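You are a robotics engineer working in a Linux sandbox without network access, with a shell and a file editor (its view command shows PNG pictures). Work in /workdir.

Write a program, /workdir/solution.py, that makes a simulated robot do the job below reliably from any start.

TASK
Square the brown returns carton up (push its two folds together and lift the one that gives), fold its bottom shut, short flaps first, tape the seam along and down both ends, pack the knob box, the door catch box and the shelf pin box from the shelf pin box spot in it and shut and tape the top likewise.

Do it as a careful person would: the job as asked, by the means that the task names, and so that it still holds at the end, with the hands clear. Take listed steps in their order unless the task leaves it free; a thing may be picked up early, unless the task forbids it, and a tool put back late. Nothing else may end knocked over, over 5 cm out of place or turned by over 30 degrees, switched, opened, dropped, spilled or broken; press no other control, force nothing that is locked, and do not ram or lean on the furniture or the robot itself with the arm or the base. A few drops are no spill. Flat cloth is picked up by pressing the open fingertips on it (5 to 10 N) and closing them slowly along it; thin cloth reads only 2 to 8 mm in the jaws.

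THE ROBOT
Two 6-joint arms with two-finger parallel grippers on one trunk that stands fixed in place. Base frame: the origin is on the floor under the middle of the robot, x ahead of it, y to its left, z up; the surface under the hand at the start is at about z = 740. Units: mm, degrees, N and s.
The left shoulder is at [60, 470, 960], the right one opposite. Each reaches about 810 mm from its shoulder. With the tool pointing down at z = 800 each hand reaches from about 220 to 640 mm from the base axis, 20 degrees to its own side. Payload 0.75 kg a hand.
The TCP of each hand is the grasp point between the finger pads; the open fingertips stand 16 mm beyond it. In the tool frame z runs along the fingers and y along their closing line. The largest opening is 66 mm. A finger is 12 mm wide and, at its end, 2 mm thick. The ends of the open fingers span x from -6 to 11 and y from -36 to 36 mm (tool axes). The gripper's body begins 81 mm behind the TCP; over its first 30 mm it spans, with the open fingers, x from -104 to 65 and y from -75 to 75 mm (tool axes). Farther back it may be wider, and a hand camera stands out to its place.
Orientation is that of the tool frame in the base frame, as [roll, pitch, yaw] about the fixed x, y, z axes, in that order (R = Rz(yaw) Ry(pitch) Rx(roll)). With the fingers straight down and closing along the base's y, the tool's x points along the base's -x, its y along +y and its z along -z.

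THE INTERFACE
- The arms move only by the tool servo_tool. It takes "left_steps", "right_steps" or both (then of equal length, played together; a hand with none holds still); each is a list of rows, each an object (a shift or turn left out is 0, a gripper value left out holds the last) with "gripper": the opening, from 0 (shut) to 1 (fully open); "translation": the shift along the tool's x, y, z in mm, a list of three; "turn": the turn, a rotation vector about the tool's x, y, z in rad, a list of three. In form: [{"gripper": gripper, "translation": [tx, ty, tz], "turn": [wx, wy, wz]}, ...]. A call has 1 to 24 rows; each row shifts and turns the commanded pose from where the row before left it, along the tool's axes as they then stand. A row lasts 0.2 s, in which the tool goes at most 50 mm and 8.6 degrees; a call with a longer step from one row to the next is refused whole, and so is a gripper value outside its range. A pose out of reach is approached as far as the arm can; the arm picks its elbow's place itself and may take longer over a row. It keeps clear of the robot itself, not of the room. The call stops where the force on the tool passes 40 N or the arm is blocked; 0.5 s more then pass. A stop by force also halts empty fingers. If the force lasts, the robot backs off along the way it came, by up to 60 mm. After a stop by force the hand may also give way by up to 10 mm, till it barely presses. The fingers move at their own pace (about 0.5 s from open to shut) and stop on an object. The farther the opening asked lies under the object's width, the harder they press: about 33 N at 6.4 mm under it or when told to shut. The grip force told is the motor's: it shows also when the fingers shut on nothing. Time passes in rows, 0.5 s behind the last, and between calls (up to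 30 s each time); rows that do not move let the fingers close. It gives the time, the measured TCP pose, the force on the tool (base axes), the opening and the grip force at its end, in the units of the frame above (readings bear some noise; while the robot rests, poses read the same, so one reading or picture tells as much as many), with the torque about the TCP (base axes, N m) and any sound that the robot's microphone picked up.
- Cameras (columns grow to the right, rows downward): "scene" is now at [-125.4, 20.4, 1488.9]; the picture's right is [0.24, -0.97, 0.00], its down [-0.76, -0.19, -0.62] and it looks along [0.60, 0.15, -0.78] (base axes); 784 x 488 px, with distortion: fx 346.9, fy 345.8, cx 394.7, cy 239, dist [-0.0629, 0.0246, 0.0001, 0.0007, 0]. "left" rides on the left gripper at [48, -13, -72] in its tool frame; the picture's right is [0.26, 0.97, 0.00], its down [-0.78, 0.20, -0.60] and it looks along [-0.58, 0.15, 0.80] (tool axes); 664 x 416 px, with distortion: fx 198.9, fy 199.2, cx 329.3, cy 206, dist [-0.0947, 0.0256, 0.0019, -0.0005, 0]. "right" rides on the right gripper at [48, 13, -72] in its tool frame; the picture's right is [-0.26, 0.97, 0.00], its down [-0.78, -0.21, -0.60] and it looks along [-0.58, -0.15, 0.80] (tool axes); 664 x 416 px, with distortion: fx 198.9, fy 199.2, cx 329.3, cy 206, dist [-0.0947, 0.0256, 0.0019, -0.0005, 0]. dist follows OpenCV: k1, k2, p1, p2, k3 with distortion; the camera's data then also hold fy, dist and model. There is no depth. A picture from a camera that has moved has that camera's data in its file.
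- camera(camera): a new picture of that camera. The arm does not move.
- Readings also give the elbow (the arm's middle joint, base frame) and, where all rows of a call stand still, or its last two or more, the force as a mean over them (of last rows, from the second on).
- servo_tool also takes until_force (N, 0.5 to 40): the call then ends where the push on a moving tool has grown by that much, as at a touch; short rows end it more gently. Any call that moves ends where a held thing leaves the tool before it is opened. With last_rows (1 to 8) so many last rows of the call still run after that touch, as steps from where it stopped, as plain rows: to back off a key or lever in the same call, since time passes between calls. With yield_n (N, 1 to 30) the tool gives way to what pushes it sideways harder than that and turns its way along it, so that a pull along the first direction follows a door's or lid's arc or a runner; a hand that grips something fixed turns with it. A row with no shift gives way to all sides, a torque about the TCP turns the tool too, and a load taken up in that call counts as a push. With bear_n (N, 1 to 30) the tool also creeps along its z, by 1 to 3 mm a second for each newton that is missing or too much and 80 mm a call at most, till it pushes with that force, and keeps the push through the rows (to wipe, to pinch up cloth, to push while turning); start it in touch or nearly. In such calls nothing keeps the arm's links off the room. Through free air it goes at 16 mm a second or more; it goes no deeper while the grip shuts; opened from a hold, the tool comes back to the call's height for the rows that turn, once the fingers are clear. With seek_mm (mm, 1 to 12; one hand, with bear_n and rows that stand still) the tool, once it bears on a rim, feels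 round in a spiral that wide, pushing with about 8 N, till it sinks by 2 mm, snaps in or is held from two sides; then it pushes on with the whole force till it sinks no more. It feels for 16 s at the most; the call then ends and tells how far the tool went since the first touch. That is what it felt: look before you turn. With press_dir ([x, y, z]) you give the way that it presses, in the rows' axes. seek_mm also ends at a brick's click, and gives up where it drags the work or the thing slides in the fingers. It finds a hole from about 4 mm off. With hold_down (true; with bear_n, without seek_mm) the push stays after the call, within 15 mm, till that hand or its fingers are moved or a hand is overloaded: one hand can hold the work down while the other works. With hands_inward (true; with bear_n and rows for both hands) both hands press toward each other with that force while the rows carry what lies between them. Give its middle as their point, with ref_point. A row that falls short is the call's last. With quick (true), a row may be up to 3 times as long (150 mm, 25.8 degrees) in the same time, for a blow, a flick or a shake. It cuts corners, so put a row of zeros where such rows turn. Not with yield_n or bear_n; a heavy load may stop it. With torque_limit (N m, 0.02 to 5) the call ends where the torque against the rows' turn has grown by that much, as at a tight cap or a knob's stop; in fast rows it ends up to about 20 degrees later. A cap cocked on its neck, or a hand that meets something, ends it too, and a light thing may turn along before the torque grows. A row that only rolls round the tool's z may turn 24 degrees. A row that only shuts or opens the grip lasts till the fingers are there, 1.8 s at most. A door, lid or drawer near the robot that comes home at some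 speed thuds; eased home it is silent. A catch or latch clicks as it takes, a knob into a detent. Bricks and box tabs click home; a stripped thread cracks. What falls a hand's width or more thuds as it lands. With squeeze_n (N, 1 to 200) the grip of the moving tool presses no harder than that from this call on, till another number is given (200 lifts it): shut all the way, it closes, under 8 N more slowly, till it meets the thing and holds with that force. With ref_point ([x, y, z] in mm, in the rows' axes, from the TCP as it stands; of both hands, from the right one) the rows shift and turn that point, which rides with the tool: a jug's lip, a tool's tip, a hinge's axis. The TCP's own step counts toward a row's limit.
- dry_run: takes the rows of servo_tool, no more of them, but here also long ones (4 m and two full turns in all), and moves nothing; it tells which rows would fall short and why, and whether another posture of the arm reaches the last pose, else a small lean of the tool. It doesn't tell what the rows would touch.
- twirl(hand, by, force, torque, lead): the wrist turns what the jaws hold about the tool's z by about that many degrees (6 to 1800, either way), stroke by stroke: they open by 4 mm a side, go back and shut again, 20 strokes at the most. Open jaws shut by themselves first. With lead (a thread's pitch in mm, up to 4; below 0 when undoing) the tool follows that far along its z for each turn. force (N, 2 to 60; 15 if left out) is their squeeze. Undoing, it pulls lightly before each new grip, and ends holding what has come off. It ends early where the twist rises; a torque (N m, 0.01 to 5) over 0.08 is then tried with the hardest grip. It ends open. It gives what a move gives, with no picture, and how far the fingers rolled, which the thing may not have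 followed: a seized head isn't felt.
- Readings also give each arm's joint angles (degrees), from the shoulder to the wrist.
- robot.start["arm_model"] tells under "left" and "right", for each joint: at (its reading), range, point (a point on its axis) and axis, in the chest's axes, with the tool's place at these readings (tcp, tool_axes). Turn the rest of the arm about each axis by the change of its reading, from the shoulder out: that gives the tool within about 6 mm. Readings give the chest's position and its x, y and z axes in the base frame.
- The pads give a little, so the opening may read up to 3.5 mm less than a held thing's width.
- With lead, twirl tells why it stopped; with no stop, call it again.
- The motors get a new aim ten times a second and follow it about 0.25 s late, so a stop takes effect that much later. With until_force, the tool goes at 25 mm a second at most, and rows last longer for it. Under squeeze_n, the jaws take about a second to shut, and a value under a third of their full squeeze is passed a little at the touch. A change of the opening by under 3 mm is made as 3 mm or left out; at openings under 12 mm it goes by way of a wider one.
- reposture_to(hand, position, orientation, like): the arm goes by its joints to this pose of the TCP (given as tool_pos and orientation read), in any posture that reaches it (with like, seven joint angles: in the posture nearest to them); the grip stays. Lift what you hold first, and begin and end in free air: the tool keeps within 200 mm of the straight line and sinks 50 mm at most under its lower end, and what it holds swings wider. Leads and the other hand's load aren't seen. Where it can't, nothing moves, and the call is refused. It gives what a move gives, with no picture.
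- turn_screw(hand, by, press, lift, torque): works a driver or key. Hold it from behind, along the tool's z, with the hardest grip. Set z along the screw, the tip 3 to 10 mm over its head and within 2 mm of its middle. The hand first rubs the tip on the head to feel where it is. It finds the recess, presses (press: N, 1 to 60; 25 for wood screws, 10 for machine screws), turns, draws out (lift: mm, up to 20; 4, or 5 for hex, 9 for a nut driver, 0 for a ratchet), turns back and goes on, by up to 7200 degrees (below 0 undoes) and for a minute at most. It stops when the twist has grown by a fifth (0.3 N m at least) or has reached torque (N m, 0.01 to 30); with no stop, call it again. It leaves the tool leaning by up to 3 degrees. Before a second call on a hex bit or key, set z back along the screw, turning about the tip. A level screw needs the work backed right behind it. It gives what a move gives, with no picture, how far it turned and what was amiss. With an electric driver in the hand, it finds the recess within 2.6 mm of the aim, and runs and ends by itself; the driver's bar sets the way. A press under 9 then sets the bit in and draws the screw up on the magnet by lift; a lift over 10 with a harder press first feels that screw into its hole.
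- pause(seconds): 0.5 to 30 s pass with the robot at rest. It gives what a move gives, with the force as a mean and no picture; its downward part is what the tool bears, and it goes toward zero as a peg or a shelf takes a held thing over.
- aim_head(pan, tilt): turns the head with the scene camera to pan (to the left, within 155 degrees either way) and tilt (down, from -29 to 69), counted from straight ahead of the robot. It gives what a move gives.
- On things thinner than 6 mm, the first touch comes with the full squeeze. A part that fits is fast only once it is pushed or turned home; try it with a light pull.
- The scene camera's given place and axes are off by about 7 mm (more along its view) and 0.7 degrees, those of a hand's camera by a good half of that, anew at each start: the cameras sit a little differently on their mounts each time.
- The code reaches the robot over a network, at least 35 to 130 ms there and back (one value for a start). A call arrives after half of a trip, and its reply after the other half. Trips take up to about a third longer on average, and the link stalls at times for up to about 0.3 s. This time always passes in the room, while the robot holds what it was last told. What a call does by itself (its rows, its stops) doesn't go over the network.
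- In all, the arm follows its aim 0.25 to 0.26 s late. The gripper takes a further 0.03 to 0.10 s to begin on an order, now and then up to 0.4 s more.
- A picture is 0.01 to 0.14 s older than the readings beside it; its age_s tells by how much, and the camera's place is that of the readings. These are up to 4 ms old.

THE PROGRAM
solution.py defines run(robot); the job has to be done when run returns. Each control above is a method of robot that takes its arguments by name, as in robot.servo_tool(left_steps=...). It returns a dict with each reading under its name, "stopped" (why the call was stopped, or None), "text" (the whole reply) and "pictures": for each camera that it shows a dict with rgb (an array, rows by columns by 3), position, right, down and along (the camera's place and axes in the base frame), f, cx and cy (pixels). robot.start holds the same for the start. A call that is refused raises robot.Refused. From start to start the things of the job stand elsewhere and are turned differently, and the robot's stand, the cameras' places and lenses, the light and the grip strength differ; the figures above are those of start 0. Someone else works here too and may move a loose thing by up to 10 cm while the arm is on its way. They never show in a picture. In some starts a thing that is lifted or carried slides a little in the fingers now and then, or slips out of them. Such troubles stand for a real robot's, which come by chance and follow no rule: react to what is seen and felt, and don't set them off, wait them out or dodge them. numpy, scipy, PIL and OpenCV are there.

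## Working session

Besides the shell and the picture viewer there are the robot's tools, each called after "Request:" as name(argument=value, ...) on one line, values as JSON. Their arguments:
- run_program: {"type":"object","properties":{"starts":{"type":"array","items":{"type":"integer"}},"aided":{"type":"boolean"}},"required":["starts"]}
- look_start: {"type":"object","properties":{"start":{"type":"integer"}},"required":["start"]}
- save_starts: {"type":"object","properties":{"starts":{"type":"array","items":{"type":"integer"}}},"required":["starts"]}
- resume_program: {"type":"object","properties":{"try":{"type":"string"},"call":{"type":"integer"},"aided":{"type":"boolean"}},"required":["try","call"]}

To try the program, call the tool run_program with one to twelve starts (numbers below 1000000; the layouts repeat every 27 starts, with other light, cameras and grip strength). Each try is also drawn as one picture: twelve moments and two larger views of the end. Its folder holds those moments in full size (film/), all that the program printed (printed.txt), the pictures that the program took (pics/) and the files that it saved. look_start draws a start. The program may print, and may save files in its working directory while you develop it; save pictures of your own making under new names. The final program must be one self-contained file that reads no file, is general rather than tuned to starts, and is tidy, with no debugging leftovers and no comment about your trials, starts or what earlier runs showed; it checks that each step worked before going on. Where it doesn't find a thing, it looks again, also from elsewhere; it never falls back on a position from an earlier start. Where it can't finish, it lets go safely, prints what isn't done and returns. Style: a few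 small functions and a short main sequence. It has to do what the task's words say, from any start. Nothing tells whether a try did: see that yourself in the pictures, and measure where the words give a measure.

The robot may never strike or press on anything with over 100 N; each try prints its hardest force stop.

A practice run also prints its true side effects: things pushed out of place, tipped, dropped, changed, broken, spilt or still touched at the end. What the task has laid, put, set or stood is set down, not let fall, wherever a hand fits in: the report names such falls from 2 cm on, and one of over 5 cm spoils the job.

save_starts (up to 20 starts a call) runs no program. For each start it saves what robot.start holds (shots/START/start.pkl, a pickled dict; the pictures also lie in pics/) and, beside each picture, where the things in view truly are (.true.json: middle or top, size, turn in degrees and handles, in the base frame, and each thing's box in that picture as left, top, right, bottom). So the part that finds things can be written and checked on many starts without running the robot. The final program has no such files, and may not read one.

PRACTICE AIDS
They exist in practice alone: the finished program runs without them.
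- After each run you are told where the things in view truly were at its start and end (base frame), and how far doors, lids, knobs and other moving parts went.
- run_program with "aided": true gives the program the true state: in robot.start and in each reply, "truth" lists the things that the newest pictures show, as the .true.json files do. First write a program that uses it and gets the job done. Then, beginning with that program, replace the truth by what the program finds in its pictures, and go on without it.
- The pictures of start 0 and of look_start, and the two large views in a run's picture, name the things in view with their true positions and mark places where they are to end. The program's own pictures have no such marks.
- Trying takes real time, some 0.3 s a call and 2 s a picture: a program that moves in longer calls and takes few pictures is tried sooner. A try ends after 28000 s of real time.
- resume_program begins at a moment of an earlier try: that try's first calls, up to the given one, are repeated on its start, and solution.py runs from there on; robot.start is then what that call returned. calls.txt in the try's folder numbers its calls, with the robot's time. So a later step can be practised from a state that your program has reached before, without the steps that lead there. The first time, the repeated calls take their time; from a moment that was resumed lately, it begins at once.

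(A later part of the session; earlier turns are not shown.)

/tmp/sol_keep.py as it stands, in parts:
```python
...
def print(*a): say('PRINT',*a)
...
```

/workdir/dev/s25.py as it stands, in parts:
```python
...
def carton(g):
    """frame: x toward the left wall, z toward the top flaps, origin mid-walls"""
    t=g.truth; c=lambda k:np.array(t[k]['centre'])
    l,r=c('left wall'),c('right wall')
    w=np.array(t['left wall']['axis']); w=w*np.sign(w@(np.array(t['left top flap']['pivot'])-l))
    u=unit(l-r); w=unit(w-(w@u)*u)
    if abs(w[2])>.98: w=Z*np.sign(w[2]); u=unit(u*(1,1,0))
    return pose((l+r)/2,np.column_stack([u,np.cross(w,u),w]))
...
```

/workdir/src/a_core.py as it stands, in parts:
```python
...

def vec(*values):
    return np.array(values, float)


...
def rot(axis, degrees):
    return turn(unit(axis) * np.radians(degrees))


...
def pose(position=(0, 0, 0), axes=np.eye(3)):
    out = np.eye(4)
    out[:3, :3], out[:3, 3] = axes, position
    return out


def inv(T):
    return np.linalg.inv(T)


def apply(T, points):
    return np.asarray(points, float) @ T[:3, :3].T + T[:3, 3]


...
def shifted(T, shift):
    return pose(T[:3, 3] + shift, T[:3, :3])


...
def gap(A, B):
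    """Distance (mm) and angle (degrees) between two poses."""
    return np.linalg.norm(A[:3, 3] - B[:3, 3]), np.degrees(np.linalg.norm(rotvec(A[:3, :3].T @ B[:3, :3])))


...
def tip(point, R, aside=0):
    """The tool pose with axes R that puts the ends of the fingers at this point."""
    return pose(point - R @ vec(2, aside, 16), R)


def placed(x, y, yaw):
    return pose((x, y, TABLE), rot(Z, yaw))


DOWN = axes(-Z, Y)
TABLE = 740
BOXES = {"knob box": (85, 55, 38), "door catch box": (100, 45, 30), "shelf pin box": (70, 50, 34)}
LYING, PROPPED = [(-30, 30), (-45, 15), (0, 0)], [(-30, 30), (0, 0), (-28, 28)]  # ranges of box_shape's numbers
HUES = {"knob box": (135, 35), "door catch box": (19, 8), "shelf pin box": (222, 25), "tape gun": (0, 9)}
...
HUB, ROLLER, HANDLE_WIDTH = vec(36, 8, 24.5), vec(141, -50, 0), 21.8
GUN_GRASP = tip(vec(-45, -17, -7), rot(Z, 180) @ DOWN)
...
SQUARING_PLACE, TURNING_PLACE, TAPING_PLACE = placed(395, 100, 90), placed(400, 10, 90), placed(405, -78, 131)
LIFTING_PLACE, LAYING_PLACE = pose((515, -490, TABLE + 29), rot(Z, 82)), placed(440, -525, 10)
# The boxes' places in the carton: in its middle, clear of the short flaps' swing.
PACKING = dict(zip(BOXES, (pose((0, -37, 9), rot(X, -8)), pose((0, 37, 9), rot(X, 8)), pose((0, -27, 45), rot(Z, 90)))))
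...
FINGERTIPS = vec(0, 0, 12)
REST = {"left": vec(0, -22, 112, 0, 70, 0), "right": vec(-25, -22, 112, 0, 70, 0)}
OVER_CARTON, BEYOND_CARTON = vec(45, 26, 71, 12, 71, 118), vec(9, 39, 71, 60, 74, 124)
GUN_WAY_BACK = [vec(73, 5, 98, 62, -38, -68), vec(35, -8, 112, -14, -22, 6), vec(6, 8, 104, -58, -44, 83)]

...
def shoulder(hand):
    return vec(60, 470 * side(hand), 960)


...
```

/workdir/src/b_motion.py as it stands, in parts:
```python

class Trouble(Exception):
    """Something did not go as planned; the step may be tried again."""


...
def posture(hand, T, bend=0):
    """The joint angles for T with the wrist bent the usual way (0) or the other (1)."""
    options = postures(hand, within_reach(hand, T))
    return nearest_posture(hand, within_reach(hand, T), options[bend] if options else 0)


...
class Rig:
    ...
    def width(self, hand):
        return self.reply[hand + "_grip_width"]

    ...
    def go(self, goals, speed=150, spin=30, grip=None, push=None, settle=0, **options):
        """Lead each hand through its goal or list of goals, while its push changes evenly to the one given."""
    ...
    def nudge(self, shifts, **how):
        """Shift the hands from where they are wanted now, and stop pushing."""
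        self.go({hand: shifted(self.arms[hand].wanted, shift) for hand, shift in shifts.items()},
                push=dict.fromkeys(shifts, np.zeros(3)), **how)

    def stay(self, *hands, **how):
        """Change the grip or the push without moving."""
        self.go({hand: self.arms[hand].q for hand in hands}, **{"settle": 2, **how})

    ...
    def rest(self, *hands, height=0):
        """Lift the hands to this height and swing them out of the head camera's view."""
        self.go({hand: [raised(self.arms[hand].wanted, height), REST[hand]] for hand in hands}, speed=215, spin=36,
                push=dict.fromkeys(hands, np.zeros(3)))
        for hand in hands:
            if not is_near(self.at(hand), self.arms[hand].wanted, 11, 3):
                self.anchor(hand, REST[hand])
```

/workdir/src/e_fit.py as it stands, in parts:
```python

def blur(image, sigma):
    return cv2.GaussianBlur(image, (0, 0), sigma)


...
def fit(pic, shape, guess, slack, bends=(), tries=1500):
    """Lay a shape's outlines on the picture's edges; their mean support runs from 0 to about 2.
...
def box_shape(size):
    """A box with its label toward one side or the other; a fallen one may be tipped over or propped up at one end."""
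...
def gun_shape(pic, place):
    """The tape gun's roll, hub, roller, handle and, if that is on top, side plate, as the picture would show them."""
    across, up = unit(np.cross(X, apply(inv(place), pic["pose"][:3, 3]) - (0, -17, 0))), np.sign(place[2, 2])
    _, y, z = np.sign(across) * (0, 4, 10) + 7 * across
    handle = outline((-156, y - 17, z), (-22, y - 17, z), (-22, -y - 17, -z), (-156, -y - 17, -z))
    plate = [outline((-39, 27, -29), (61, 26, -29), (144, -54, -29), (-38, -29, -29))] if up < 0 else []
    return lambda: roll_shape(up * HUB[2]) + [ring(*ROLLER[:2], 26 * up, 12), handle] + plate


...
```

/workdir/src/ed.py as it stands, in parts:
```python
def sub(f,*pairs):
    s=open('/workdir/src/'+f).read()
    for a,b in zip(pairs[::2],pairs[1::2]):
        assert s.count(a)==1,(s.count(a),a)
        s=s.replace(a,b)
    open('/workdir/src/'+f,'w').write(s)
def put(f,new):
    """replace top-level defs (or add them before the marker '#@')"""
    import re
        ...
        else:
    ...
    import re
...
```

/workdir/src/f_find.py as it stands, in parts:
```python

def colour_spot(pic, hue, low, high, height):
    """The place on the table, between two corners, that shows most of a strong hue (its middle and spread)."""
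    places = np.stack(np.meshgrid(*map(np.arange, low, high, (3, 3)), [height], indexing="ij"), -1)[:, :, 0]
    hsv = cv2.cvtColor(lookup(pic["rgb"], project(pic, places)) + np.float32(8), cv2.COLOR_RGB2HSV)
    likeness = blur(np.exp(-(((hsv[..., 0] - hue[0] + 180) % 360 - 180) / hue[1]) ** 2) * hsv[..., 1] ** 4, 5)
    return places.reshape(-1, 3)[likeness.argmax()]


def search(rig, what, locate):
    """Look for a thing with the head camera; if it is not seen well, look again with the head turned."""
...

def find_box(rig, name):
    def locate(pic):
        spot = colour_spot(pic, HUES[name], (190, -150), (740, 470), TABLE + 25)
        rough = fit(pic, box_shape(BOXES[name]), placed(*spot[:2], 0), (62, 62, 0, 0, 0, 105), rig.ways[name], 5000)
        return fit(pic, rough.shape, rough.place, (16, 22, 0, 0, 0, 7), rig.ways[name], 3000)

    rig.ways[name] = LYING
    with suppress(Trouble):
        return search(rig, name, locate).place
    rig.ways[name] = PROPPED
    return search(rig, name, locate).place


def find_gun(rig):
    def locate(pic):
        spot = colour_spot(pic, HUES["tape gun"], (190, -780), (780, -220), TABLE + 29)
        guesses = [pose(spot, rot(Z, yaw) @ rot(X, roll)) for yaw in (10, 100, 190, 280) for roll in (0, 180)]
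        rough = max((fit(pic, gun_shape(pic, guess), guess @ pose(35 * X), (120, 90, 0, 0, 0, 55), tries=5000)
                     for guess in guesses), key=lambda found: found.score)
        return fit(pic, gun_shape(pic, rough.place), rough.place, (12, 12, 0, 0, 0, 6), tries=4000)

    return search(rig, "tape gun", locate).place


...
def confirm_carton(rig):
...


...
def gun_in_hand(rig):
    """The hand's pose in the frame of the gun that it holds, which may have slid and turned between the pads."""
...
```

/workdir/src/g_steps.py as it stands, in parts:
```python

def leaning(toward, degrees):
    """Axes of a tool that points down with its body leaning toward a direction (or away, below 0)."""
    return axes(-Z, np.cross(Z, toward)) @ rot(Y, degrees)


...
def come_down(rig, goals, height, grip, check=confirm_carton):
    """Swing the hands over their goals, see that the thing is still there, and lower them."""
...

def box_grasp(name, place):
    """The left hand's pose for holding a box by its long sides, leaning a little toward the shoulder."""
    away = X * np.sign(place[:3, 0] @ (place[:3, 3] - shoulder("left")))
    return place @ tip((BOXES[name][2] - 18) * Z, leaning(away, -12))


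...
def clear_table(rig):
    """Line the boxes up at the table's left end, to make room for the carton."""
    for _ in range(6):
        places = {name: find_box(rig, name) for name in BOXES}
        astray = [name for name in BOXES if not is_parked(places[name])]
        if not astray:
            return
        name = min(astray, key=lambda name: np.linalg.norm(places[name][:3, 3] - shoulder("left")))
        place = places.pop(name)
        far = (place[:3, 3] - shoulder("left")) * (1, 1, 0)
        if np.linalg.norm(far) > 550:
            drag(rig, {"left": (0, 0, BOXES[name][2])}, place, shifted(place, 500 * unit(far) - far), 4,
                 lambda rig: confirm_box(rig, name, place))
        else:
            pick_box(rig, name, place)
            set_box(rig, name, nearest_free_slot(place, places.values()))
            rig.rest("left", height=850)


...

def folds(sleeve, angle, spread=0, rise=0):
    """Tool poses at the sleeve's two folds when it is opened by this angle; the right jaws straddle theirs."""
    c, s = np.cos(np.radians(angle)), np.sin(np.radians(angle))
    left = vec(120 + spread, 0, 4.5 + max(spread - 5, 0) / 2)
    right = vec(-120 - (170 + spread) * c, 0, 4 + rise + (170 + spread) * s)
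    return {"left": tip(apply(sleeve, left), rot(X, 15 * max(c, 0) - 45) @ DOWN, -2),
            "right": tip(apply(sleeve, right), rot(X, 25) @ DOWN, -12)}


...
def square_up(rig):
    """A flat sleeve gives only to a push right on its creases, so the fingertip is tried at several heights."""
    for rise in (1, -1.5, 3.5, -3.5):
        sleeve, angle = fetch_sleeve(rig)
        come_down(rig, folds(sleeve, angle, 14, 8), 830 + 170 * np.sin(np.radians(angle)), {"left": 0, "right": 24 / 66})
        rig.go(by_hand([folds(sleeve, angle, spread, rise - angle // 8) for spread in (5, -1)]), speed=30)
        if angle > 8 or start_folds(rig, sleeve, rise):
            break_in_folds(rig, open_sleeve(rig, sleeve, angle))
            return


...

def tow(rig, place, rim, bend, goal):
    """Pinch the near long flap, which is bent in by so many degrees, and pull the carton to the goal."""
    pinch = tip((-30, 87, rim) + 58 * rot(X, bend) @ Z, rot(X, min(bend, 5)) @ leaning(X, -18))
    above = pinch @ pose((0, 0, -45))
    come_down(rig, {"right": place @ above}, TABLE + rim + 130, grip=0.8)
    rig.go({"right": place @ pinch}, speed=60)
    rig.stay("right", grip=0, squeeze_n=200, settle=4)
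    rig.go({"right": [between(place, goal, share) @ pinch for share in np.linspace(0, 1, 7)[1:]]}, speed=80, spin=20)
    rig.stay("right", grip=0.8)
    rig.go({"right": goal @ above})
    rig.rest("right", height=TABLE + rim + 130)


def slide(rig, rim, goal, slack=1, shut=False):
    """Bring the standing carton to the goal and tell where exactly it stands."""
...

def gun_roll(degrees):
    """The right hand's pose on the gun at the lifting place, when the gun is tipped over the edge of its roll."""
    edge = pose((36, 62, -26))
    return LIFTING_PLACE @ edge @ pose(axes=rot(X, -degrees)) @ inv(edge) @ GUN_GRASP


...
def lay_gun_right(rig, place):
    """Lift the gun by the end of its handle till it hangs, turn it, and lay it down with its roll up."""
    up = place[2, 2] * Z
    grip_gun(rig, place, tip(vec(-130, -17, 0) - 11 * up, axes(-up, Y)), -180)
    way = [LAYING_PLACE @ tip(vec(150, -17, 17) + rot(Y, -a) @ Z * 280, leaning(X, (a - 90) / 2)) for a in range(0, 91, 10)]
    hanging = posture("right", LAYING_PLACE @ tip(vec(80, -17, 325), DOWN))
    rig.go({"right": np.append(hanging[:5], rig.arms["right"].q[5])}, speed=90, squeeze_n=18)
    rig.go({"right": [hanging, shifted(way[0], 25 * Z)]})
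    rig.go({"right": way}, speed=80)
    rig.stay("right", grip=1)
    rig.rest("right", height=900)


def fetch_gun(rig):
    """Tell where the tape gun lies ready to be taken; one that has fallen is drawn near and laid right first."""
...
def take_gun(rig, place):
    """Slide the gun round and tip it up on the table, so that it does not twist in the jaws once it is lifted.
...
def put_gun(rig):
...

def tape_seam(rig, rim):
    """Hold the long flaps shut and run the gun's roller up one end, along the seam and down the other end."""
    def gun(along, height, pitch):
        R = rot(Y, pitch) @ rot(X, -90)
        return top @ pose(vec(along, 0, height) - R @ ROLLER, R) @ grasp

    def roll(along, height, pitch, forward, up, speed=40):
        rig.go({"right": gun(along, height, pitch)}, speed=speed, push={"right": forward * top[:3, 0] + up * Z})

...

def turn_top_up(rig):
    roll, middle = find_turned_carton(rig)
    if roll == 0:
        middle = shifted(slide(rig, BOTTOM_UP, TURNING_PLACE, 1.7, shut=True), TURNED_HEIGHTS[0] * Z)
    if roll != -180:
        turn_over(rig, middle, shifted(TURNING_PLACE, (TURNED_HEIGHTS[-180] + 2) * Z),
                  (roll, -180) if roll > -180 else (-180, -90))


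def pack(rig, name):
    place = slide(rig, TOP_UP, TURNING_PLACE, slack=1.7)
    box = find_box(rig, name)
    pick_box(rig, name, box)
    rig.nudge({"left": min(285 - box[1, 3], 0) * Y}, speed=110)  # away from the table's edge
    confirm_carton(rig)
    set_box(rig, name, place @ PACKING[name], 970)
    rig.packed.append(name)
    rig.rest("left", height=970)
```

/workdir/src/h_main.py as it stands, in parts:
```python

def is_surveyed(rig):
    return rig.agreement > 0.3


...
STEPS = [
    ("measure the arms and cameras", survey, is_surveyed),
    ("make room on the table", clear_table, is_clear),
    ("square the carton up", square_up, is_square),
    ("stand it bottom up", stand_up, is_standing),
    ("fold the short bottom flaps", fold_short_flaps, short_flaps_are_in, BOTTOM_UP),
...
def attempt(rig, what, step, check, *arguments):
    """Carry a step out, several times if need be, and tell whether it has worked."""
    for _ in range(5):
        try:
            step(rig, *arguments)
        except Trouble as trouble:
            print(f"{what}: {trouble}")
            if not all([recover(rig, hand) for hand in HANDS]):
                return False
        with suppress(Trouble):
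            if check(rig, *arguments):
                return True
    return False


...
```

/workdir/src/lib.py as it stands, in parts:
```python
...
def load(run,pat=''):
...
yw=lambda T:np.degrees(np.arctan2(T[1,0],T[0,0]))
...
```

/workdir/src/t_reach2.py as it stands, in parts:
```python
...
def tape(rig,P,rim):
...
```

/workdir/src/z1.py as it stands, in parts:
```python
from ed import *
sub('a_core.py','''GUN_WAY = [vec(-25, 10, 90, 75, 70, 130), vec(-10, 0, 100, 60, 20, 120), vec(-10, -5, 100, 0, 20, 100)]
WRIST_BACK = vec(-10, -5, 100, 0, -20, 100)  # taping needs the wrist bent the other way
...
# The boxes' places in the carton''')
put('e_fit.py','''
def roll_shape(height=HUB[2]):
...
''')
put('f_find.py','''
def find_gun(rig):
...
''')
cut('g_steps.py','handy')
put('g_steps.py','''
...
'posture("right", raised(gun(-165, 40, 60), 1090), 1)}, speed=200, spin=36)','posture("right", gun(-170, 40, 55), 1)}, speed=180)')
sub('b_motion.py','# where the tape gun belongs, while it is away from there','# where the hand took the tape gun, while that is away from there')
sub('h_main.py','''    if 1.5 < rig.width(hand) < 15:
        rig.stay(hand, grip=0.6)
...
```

```bash
cd /workdir/src; cat > /tmp/fb.py <<'EOF'
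from lib import *
PROPPED=[(-30,30),(0,0),(-38,38)]
def both(pic,name):
    spot = colour_spot(pic, HUES[name], (190, -150), (740, 470), TABLE + 25); out=[]
    for ways in LYING,PROPPED:
        rough = fit(pic, box_shape(BOXES[name]), placed(*spot[:2], 0), (62, 62, 0, 0, 0, 105), ways, 5000)
        out.append(fit(pic, rough.shape, rough.place, (16, 22, 0, 0, 0, 7), ways, 3000))
    return out
def rep(p,name):
    t=p['truth'].get(name)
    if not t: return
    a,b=both(p,name); e=lambda f:'%3.0f/%3.0f'%(np.linalg.norm(f.place[:2,3]-t['centre'][:2]),(yw(f.place)-t['yaw']+90)%180-90)
    if t.get('tilt',0)>3 or b.score>a.score+8: print(p['run'],p['n'],name[:4],'tilt',t.get('tilt'),e(a),e(b),'s %.0f %.0f q %.2f %.2f slope %.0f'%(a.score,b.score,a.support,b.support,b.bends[2]),flush=True)
for run,n in (('067_start23',46),('067_start22',46),('066_start35',68)):
    for p in [p for p in load(run,'scene') if n<=p['n']<n+2]:
        for name in BOXES: rep(p,name)
for run in sorted(glob.glob('/workdir/runs/06[36]*')):
    for p in [p for p in load(os.path.basename(run),'clear_scene') if p['n']==32]:
        for name in BOXES: rep(p,name)
EOF
./py /tmp/fb.py
```

```text
067_start23 46 knob tilt 28  90/  9  12/ -0 s 95 168 q 0.98 1.22 slope 29
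067_start23 47 knob tilt 28  90/ 10  12/  0 s 85 163 q 0.93 1.20 slope 29
067_start22 46 shel tilt 34  24/ 29  17/ -1 s 27 122 q 0.71 1.31 slope 33
067_start22 47 shel tilt 34  24/ 29  17/ -1 s 27 121 q 0.71 1.31 slope 33
066_start35 68 door tilt 21   3/ 11   7/ -3 s 20 33 q 0.66 0.74 slope -22
066_start35 68 shel tilt 0   5/  1   5/ 11 s 84 95 q 1.17 1.19 slope -13
066_start35 69 door tilt 21   4/ 11   7/  1 s 22 49 q 0.68 0.82 slope -21
066_start35 69 shel tilt 0   6/  1   5/ 11 s 84 94 q 1.17 1.19 slope 13
```

```bash
cd /workdir/src; cat > /tmp/e.py <<'EOF'
from ed import *
s=open('f_find.py').read()
a=s.index('def find_box'); b=s.index('def find_gun')
s=s[:a]+'''def fit_box(pic, name, ways):
    spot = colour_spot(pic, HUES[name], (190, -150), (740, 470), TABLE + 25)
    rough = fit(pic, box_shape(BOXES[name]), placed(*spot[:2], 0), (62, 62, 0, 0, 0, 105), ways, 5000)
    return fit(pic, rough.shape, rough.place, (16, 22, 0, 0, 0, 7), ways, 3000)


def find_box(rig, name):
    def locate(pic):
        lying, propped = fit_box(pic, name, LYING), fit_box(pic, name, PROPPED)
        return propped if propped.score > lying.score and abs(propped.bends[2]) > 17 else lying

    found = search(rig, name, locate)
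    rig.ways[name] = PROPPED if found.bends[2] else LYING
    return found.place


'''+s[b:]
open('f_find.py','w').write(s)
sub('a_core.py','(0, 0), (-28, 28)]','(0, 0), (-38, 38)]')
sub('g_steps.py','''        name = min(astray, key=lambda name: np.linalg.norm(places[name][:3, 3] - shoulder("left")))''','''        name = min(astray, key=lambda name: (rig.ways[name] is LYING, gap(places[name], pose(shoulder("left")))[0]))''')
sub('h_main.py','''    for _ in range(5):
        try:
            step''','''    for _ in range(8):
        try:
            step''')
EOF
./py /tmp/e.py; cat c_cam.py d_survey.py; awk 'length>120{print FILENAME":"FNR": "length}' [a-h]_*.py
```

```text
def lens(pic):
    return np.array([[pic["f"], 0, pic["cx"]], [0, pic["fy"], pic["cy"]], [0, 0, 1]]), np.asarray(pic["dist"], float)


def told_pose(pic):
    R = np.column_stack([pic["right"], pic["down"], pic["along"]])
    return pose(pic["position"], Rotation.from_matrix(R).as_matrix())


def sight(pic, pixels):
    """Unit rays through these pixels, in the camera's frame."""
    flat = cv2.undistortPointsIter(np.asarray(pixels, float).reshape(-1, 1, 2), *lens(pic), None, None,
                                   (cv2.TERM_CRITERIA_COUNT, 30, 0)).reshape(-1, 2)
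    rays = np.column_stack([flat, np.ones(len(flat))])
    return rays / np.linalg.norm(rays, axis=1, keepdims=True)


def project(pic, points):
    local = (np.asarray(points, float) - pic["pose"][:3, 3]) @ pic["pose"][:3, :3]
    x, y = np.clip(np.moveaxis(local[..., :2], -1, 0) / np.maximum(local[..., 2], 1), -2.5, 2.5)
    k1, k2, p1, p2, k3 = pic["dist"]
    r2 = x * x + y * y
    gain = 1 + r2 * (k1 + r2 * (k2 + r2 * k3))
    return np.stack([pic["cx"] + pic["f"] * (x * gain + 2 * p1 * x * y + p2 * (r2 + 2 * x * x)),
                     pic["cy"] + pic["fy"] * (y * gain + 2 * p2 * x * y + p1 * (r2 + 2 * y * y))], -1)


def on_level(pic, pixels, height):
    rays = sight(pic, pixels) @ pic["pose"][:3, :3].T
    eye = pic["pose"][:3, 3]
    return eye + rays * ((height - eye[2]) / rays[:, 2:])


def true_pose(pic, offsets, camera_error):
    """Where the camera really was, given its arm's joint offsets and its error on its mount."""
    if pic["camera"] not in HANDS:
        return pic["told"] @ camera_error
    return chain(pic["camera"], pic["joints"] + offsets)[0] @ pic["mount"] @ camera_error


def features(pic, view):
    """Rays and descriptors of a picture's keypoints, found after turning it to a view that all pictures share."""
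    def rays(u, v):
        return np.stack([u - 500, v - 500, np.full_like(u, 1.25 * pic["f"])], -1) @ view.T

    pixels = project(pic, pic["pose"][:3, 3] + rays(*np.mgrid[:1000., :1000.][::-1])).astype(np.float32)
    grey = cv2.cvtColor(pic["rgb"], cv2.COLOR_RGB2GRAY)
    turned, seen = (cv2.remap(image, pixels, None, cv2.INTER_CUBIC) for image in (grey, np.ones_like(grey)))
    sift = cv2.SIFT_create(contrastThreshold=0.012, enable_precise_upscale=True)
    points = {point.pt: point for point in sift.detect(turned, cv2.erode(seen, np.ones((15, 15))))}
    points = sorted((point for point in points.values() if point.size < 16), key=lambda point: -point.response)[:1200]
    for point in points:
        point.angle = 0
    if len(points) < 10:
        return np.zeros((0, 3)), np.zeros((0, 128))
    points, marks = sift.compute(turned, points)
    found = rays(*np.array([point.pt for point in points]).T) @ pic["pose"][:3, :3]
    return found / np.linalg.norm(found, axis=1, keepdims=True), np.sqrt(marks / marks.sum(1, keepdims=True))


def matches(pics):
    """Rows of two pictures' numbers and their rays to one and the same point."""
    rows = []
    for view in (DOWN, axes(X - 0.2 * Z, -Z)):
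        found = [features(pic, view) for pic in pics]
        for i, j in combinations([n for n in range(len(pics)) if len(found[n][0])], 2):
            unlike = 1 - found[i][1] @ found[j][1].T
            best, (first, second) = unlike.argmin(1), np.partition(unlike, 1)[:, :2].T
            sure = np.flatnonzero((first < 0.5 * second) & (unlike.argmin(0)[best] == np.arange(len(best))))
            rows += [(i, j, *found[i][0][n], *found[j][0][best[n]]) for n in sure[::len(sure) // 60 + 1]]
    return np.array(rows)


def ray_misses(pics, pairs, errors):
    """By how many degrees each pair of rays fails to meet, given the joint offsets and camera errors."""
    cameras = np.array([true_pose(pic, *errors[pic["camera"]]) for pic in pics])
    A, B = cameras[pairs[:, 0].astype(int)], cameras[pairs[:, 1].astype(int)]
    a, b = np.einsum("nij,nj->ni", A[:, :3, :3], pairs[:, 2:5]), np.einsum("nij,nj->ni", B[:, :3, :3], pairs[:, 5:])
    across_a, across_b = np.cross(B[:, :3, 3] - A[:, :3, 3], np.stack([a, b]))
    return np.degrees((across_a * b).sum(1) / np.sqrt((across_a ** 2 + across_b ** 2).sum(1)))


def fit_errors(pics, pairs):
    """The joint offsets and camera errors that make the matched rays meet, and the share of them that then do."""
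    def errors(x):
        return {camera: (row[:6] * (0.7, 0.5, 0.5, 2, 2, 2), pose(6 * row[6:9], turn(slack * row[9:])))
                for camera, row, slack in zip(CAMERAS, x.reshape(3, 12), (0.004, 0.004, 0.01))}

    def residuals(x, scale):
        misses = ray_misses(pics, pairs, errors(x)) / scale
        return np.r_[misses / np.sqrt(1 + misses ** 2), x]

    x = np.zeros(36)
    for scale in (4, 1.5, 0.5, 0.2):
        x = least_squares(residuals, x, args=(scale,), method="lm", max_nfev=300, ftol=1e-5).x
    return errors(x), np.mean(np.abs(ray_misses(pics, pairs, errors(x))) < 0.2)


def survey(rig):
    """Measure the joints' offsets and the cameras' mounting errors from pictures of the room."""
    rig.call("aim_head", **HEAD)
    rig.rest(*HANDS)
    pics = [rig.look()]
    for q in SURVEY_POSTURES:
        rig.go(dict.fromkeys(HANDS, vec(*q)), speed=215, spin=36, settle=2)
        pics += [rig.look(hand) for hand in HANDS]
    rig.rest(*HANDS)
    errors, rig.agreement = fit_errors(pics, matches(pics))
    rig.camera_errors = {camera: errors[camera][1] for camera in CAMERAS}
    for hand in HANDS:
        rig.arms[hand].offsets = errors[hand][0]
        rig.anchor(hand, REST[hand])


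SURVEY_POSTURES = ((60, 0, 55, -30, 75, 115), (-15, 15, 70, 80, 105, 115), (-20, -45, 125, 70, 75, 50),
                   (40, 0, 125, 90, 25, -10), (5, -30, 140, 65, 35, -105), (30, 15, 75, -10, 70, -45),
                   (60, -10, 135, -55, 25, 0), (65, 25, 125, -90, 95, 45))
g_steps.py:171: 121
g_steps.py:304: 124
```

```bash
cd /workdir/src; cat [a-h]_*.py > /tmp/all.py; python3 - <<'EOF'
import ast,re
s=open('/tmp/all.py').read(); t=ast.parse(s)
names=[n.name for n in ast.walk(t) if isinstance(n,(ast.FunctionDef,ast.ClassDef))]+[x.id for n in t.body if isinstance(n,ast.Assign) for tt in n.targets for x in ast.walk(tt) if isinstance(x,ast.Name)]
print([n for n in names if len(re.findall(r'\b'+n+r'\b',s))<2])
print(sorted(((n.end_lineno-n.lineno+1,n.name) for n in ast.walk(t) if isinstance(n,ast.FunctionDef)),reverse=True)[:8])
EOF
grep -n "sight(\|on_level" /tmp/all.py; grep -ln "on_level\|sight(" *.py
```

```text
['on_level']
[(62, 'tape_seam'), (34, 'fit'), (22, 'go'), (20, 'bend_flaps'), (18, 'withdraw'), (18, 'features'), (17, 'turn_over'), (17, 'clear_table')]
365:def sight(pic, pixels):
383:def on_level(pic, pixels, height):
384:    rays = sight(pic, pixels) @ pic["pose"][:3, :3].T
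c_cam.py
```

```bash
cd /workdir/src; cat > /tmp/e.py <<'EOF'
from ed import *
s=open('c_cam.py').read()
a=s.index('def sight'); b=s.index('def project'); s=s[:a]+s[b:]
a=s.index('def on_level'); b=s.index('def true_pose'); s=s[:a]+s[b:]
a=s.index('def lens'); b=s.index('def told_pose'); s=s[:a]+s[b:]
open('c_cam.py','w').write(s)
s=open('g_steps.py').read()
a=s.index('def tape_seam'); b=s.index('def turn_top_up')
s=s[:a]+'''class Taping:
    """Leads the roller of the gun in the right hand over the middle line of a carton, given the pose of its top."""

    def __init__(self, rig, top):
        self.rig, self.top, self.grasp = rig, top, GUN_GRASP

    def hand_pose(self, along, height, pitch):
        R = rot(Y, pitch) @ rot(X, -90)
        return self.top @ pose(vec(along, 0, height) - R @ ROLLER, R) @ self.grasp

    def roll(self, along, height, pitch, forward=0, up=2, speed=40):
        """Bring the roller to this point with the gun at this pitch, pushing forward and up with these forces."""
        self.rig.go({"right": self.hand_pose(along, height, pitch)}, speed=speed,
                    push={"right": forward * self.top[:3, 0] + up * Z})

    def lag(self):
        """Pressed on an end wall, the gun twists the jaws apart, and its roller sinks by about this much."""
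        return min(10 * (self.rig.width("right") - HANDLE_WIDTH), 35)

    def up_far_end(self):
        self.rig.go({"right": posture("right", self.hand_pose(-170, 40, 55), 1)}, speed=180)
        self.grasp = gun_in_hand(self.rig)
        self.rig.arms["right"].bearing = apply(inv(self.grasp), ROLLER)
        self.roll(-160, 20, 50, speed=90)
        self.roll(-152, -41, 30, speed=60)
        self.roll(-136, -41, 30, forward=11)
        self.roll(-136, 8, 21, forward=11, up=3.5, speed=25)
        self.roll(-136, 8 + self.lag(), 21, forward=11, up=3.5, speed=25)
        self.roll(-148, 10 + self.lag() / 2, 25)
        self.roll(-146, 38 + self.lag() / 2, 55)

    def onto_seam(self):
        """Dab the tape down twice behind the edge, since the roller may miss it the first time."""
        self.roll(-110, 38, 98, up=2.5)
        self.grasp = gun_in_hand(self.rig)
        self.roll(-106, 30, 99, up=2.5)
        self.roll(-106, 13, 99, up=-7)
        self.roll(-106, 28, 99, up=2.5)
        self.roll(-95, 24, 97, up=2.5)
        self.roll(-95, 13, 97, up=-7)
        self.roll(-70, 13, 94, forward=1.5, up=-7)

    def along_seam(self):
        """The left hand makes way and holds the carton down beside the seam."""
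        rig, ahead = self.rig, self.top[:3, 0]
        hold = self.top @ tip(vec(25, -68, 5), leaning(Y - 0.45 * X, -42))
        rig.nudge({"left": 25 * ahead + 50 * Z}, grip=0)
        rig.go({"left": [shifted(hold, 40 * ahead + 45 * Z), shifted(hold, 35 * Z)]})
        rig.go({"left": hold}, speed=50)
        rig.stay("left", push={"left": -16 * Z})
        self.roll(108, 13, 94, forward=1.5, up=-7)
        rig.stay("left", push={"left": 4 * ahead - 16 * Z})
        self.roll(117, 13, 100, forward=1.5, up=-3)
        self.roll(132, 24, 118, up=2.5)

    def down_near_end(self):
        """Drawing the gun away at the end cuts the tape."""
        self.roll(148, 15, 140)
        self.grasp = gun_in_hand(self.rig)
        self.roll(150, 2, 164)
        self.roll(139, 4, 164, forward=-11)
        self.roll(139, self.lag() / 2 - 34, 154, forward=-11, up=0, speed=25)
        self.roll(152, self.lag() / 2 - 38, 140)
        self.roll(230, -32, 120, up=2.5)
        self.roll(200, 1002 - self.top[2, 3], 125, up=2.5, speed=100)
        self.rig.arms["right"].bearing = FINGERTIPS


def hold_flaps_shut(rig, top):
    straddle = top @ tip(vec(40, 0, 5), leaning(-X, -35))
    come_down(rig, {"left": shifted(straddle, 60 * Z)}, straddle[2, 3] + 100, grip=1)
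    rig.go({"left": straddle}, speed=40)
    rig.stay("left", push={"left": -14 * Z})
    rig.carton = rig.carton._replace(bends=(0, 90, 90, 90, 90))


def tape_seam(rig, rim):
    """Hold the long flaps shut and run the gun's roller up one end, along the seam and down the other end."""
    place, gun_place = slide(rig, rim, TAPING_PLACE, 1.5), fetch_gun(rig)
    hold_flaps_shut(rig, shifted(place, (rim + 2) * Z))
    take_gun(rig, gun_place)
    taping = Taping(rig, shifted(confirm_carton(rig), (rim + 2) * Z))
    taping.up_far_end()
    taping.onto_seam()
    taping.along_seam()
    taping.down_near_end()
    rig.nudge({"left": 50 * Z})
    rig.nudge({"left": vec(0, 300, 60)})
    rig.rest("left")
    put_gun(rig)


'''+s[b:]
open('g_steps.py','w').write(s)
sub('g_steps.py','''        come_down(rig, folds(sleeve, angle, 14, 8), 830 + 170 * np.sin(np.radians(angle)), {"left": 0, "right": 24 / 66})''','''        height = 830 + 170 * np.sin(np.radians(angle))
        come_down(rig, folds(sleeve, angle, 14, 8), height, {"left": 0, "right": 24 / 66})''')
sub('g_steps.py','''    way = [LAYING_PLACE @ tip(vec(150, -17, 17) + rot(Y, -a) @ Z * 280, leaning(X, (a - 90) / 2)) for a in range(0, 91, 10)]''','''    way = [LAYING_PLACE @ tip(vec(150, -17, 17) + rot(Y, -a) @ Z * 280, leaning(X, (a - 90) / 2))
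           for a in range(0, 91, 10)]''')
s=open('d_survey.py').read(); a=s.index('\n\nSURVEY_POSTURES = '); post=s[a:].strip('\n'); open('d_survey.py','w').write(s[:a])
sub('a_core.py','OVER_CARTON, BEYOND_CARTON =',post+'\nOVER_CARTON, BEYOND_CARTON =')
def head(f,before,title): sub(f,before,'# '+('---- '+title+' ').ljust(118,'-')+'\n\n'+before)
head('a_core.py','def vec(','Geometry')
head('a_core.py','DOWN = axes','The things of the job')
head('a_core.py','LINKS = ','The arms')
head('b_motion.py','class Trouble','Moving')
head('c_cam.py','def told_pose','Cameras and their calibration')
head('e_fit.py','def blur','Fitting outlines to pictures')
head('f_find.py','def colour_spot','Finding things')
head('g_steps.py','def leaning','Ways of handling')
head('g_steps.py','def box_grasp','The boxes')
head('g_steps.py','def folds','Squaring, turning and folding the carton')
head('g_steps.py','def gun_roll','The tape gun')
head('h_main.py','def is_surveyed','Checks and the main sequence')
s=open('g_steps.py').read()
a=s.index('def turn_top_up'); b=s.index('def pack'); top,pk=s[a:b],s[b:].rstrip('\n')+'\n\n\n'; s=s[:a].rstrip('\n')+'\n'
s=s.replace('def tow(',top+'def tow(').replace('# ---- Squaring',pk+'# ---- Squaring')
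open('g_steps.py','w').write(s)
s=open('a_core.py').read()
open('a_core.py','w').write('''"""Square up the returns carton, fold and tape its bottom, pack three boxes in it, and fold and tape its top.

Things are found by fitting their outlines to the pictures. The soft arms are led joint by joint, and press by being
aimed beyond what they touch. Each step in STEPS is checked in new pictures and repeated if it has not worked.
Poses are 4 x 4 matrices in the base frame; the units are mm, degrees and N.
"""
'''+s)
EOF
./py /tmp/e.py; awk 'length>120{print FILENAME":"FNR": "length}' [a-h]_*.py; grep -n "lens(" [a-h]_*.py; cat smoke.py | head -40; cat > final.sh <<'EOF'
#!/bin/bash
cd /workdir/src; cat [a-h]_*.py > ../solution.py; python3 -m py_compile ../solution.py; python3 -m pyflakes ../solution.py 2>/dev/null; wc -l ../solution.py
EOF
chmod +x final.sh; ./mk.sh "LIMIT=4" x_log.py; ./smoke.py | tail -3; ./final.sh
```

```text
#!/usr/bin/env python3
# runs every step and check on a fake robot, to catch plain Python errors
import sys,os,pickle,glob,traceback,builtins
os.makedirs('/tmp/dry',exist_ok=True); os.chdir('/tmp/dry')
for f in glob.glob('*'): os.remove(f)
exec(compile(open('/workdir/solution.py').read(),'/workdir/solution.py','exec'))
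class Fake:
    class Refused(Exception): pass
    start=pickle.load(open('/workdir/shots/25/start.pkl','rb'))
    def __getattr__(s,name):
        def f(**k):
            r=dict(s.start,stopped=None,left_grip_width=50,right_grip_width=22)
            for h in HANDS: r[h+'_joint angles']=np.insert(rig.arms[h].q,2,0)
            if k.get('camera') in HANDS:
                h=k['camera']; T=rig.arms[h].wanted@rig.mounts[h]
                r['pictures']={h:dict(s.start['pictures'][h],position=T[:3,3],right=T[:3,0],down=T[:3,1],along=T[:3,2])}
            return r
        return f
key='_fit' if '_fit' in globals() else 'fit'; F=globals()[key]
def quick(pic,shape,guess,slack,bends=(),tries=0):
    b=np.array([np.mean(x) for x in bends]); shape(*b[:,None])
    return Sighting(shape,TURNING_PLACE if tries==12000 and 'tap' not in what and 'fold the long' not in what else TAPING_PLACE if tries==12000 else guess,b,1,1)
globals()[key]=quick
matches=lambda pics:0
fit_errors=lambda *a:({c:(np.zeros(6),np.eye(4)) for c in CAMERAS},1)
rig=globals().get('DevRig',Rig)(Fake()); rig.step='x'; getattr(rig,'begin',int)()
for what,step,check,*a in STEPS+[('rec',withdraw,recover,h) for h in HANDS]:
    for f in step,check:
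        try: f(rig,*a)
        except Trouble as e: builtins.print(f.__name__,'trouble',e); [rig.anchor(h,REST[h]) for h in HANDS]
if 'DO' in globals(): DO(rig,*STEPS[0]); pickle.dumps(rig.pics); pickle.dumps(rig.log); pickle.dumps({k:v for k,v in rig.__dict__.items() if k not in('robot','carton','arms','put_down')})
builtins.print('smoke ok')
square_up trouble the carton does not stay where it is put
smoke ok
1389 ../solution.py
```

```bash
cd /workdir/src; ./final.sh; rm -rf /workdir/dev/src_bak7; cp -r /workdir/src /workdir/dev/src_bak7; ./smoke.py | tail -1; grep -c "truth\|pickle\|open(" ../solution.py
```

```text
1389 ../solution.py
smoke ok
0
```

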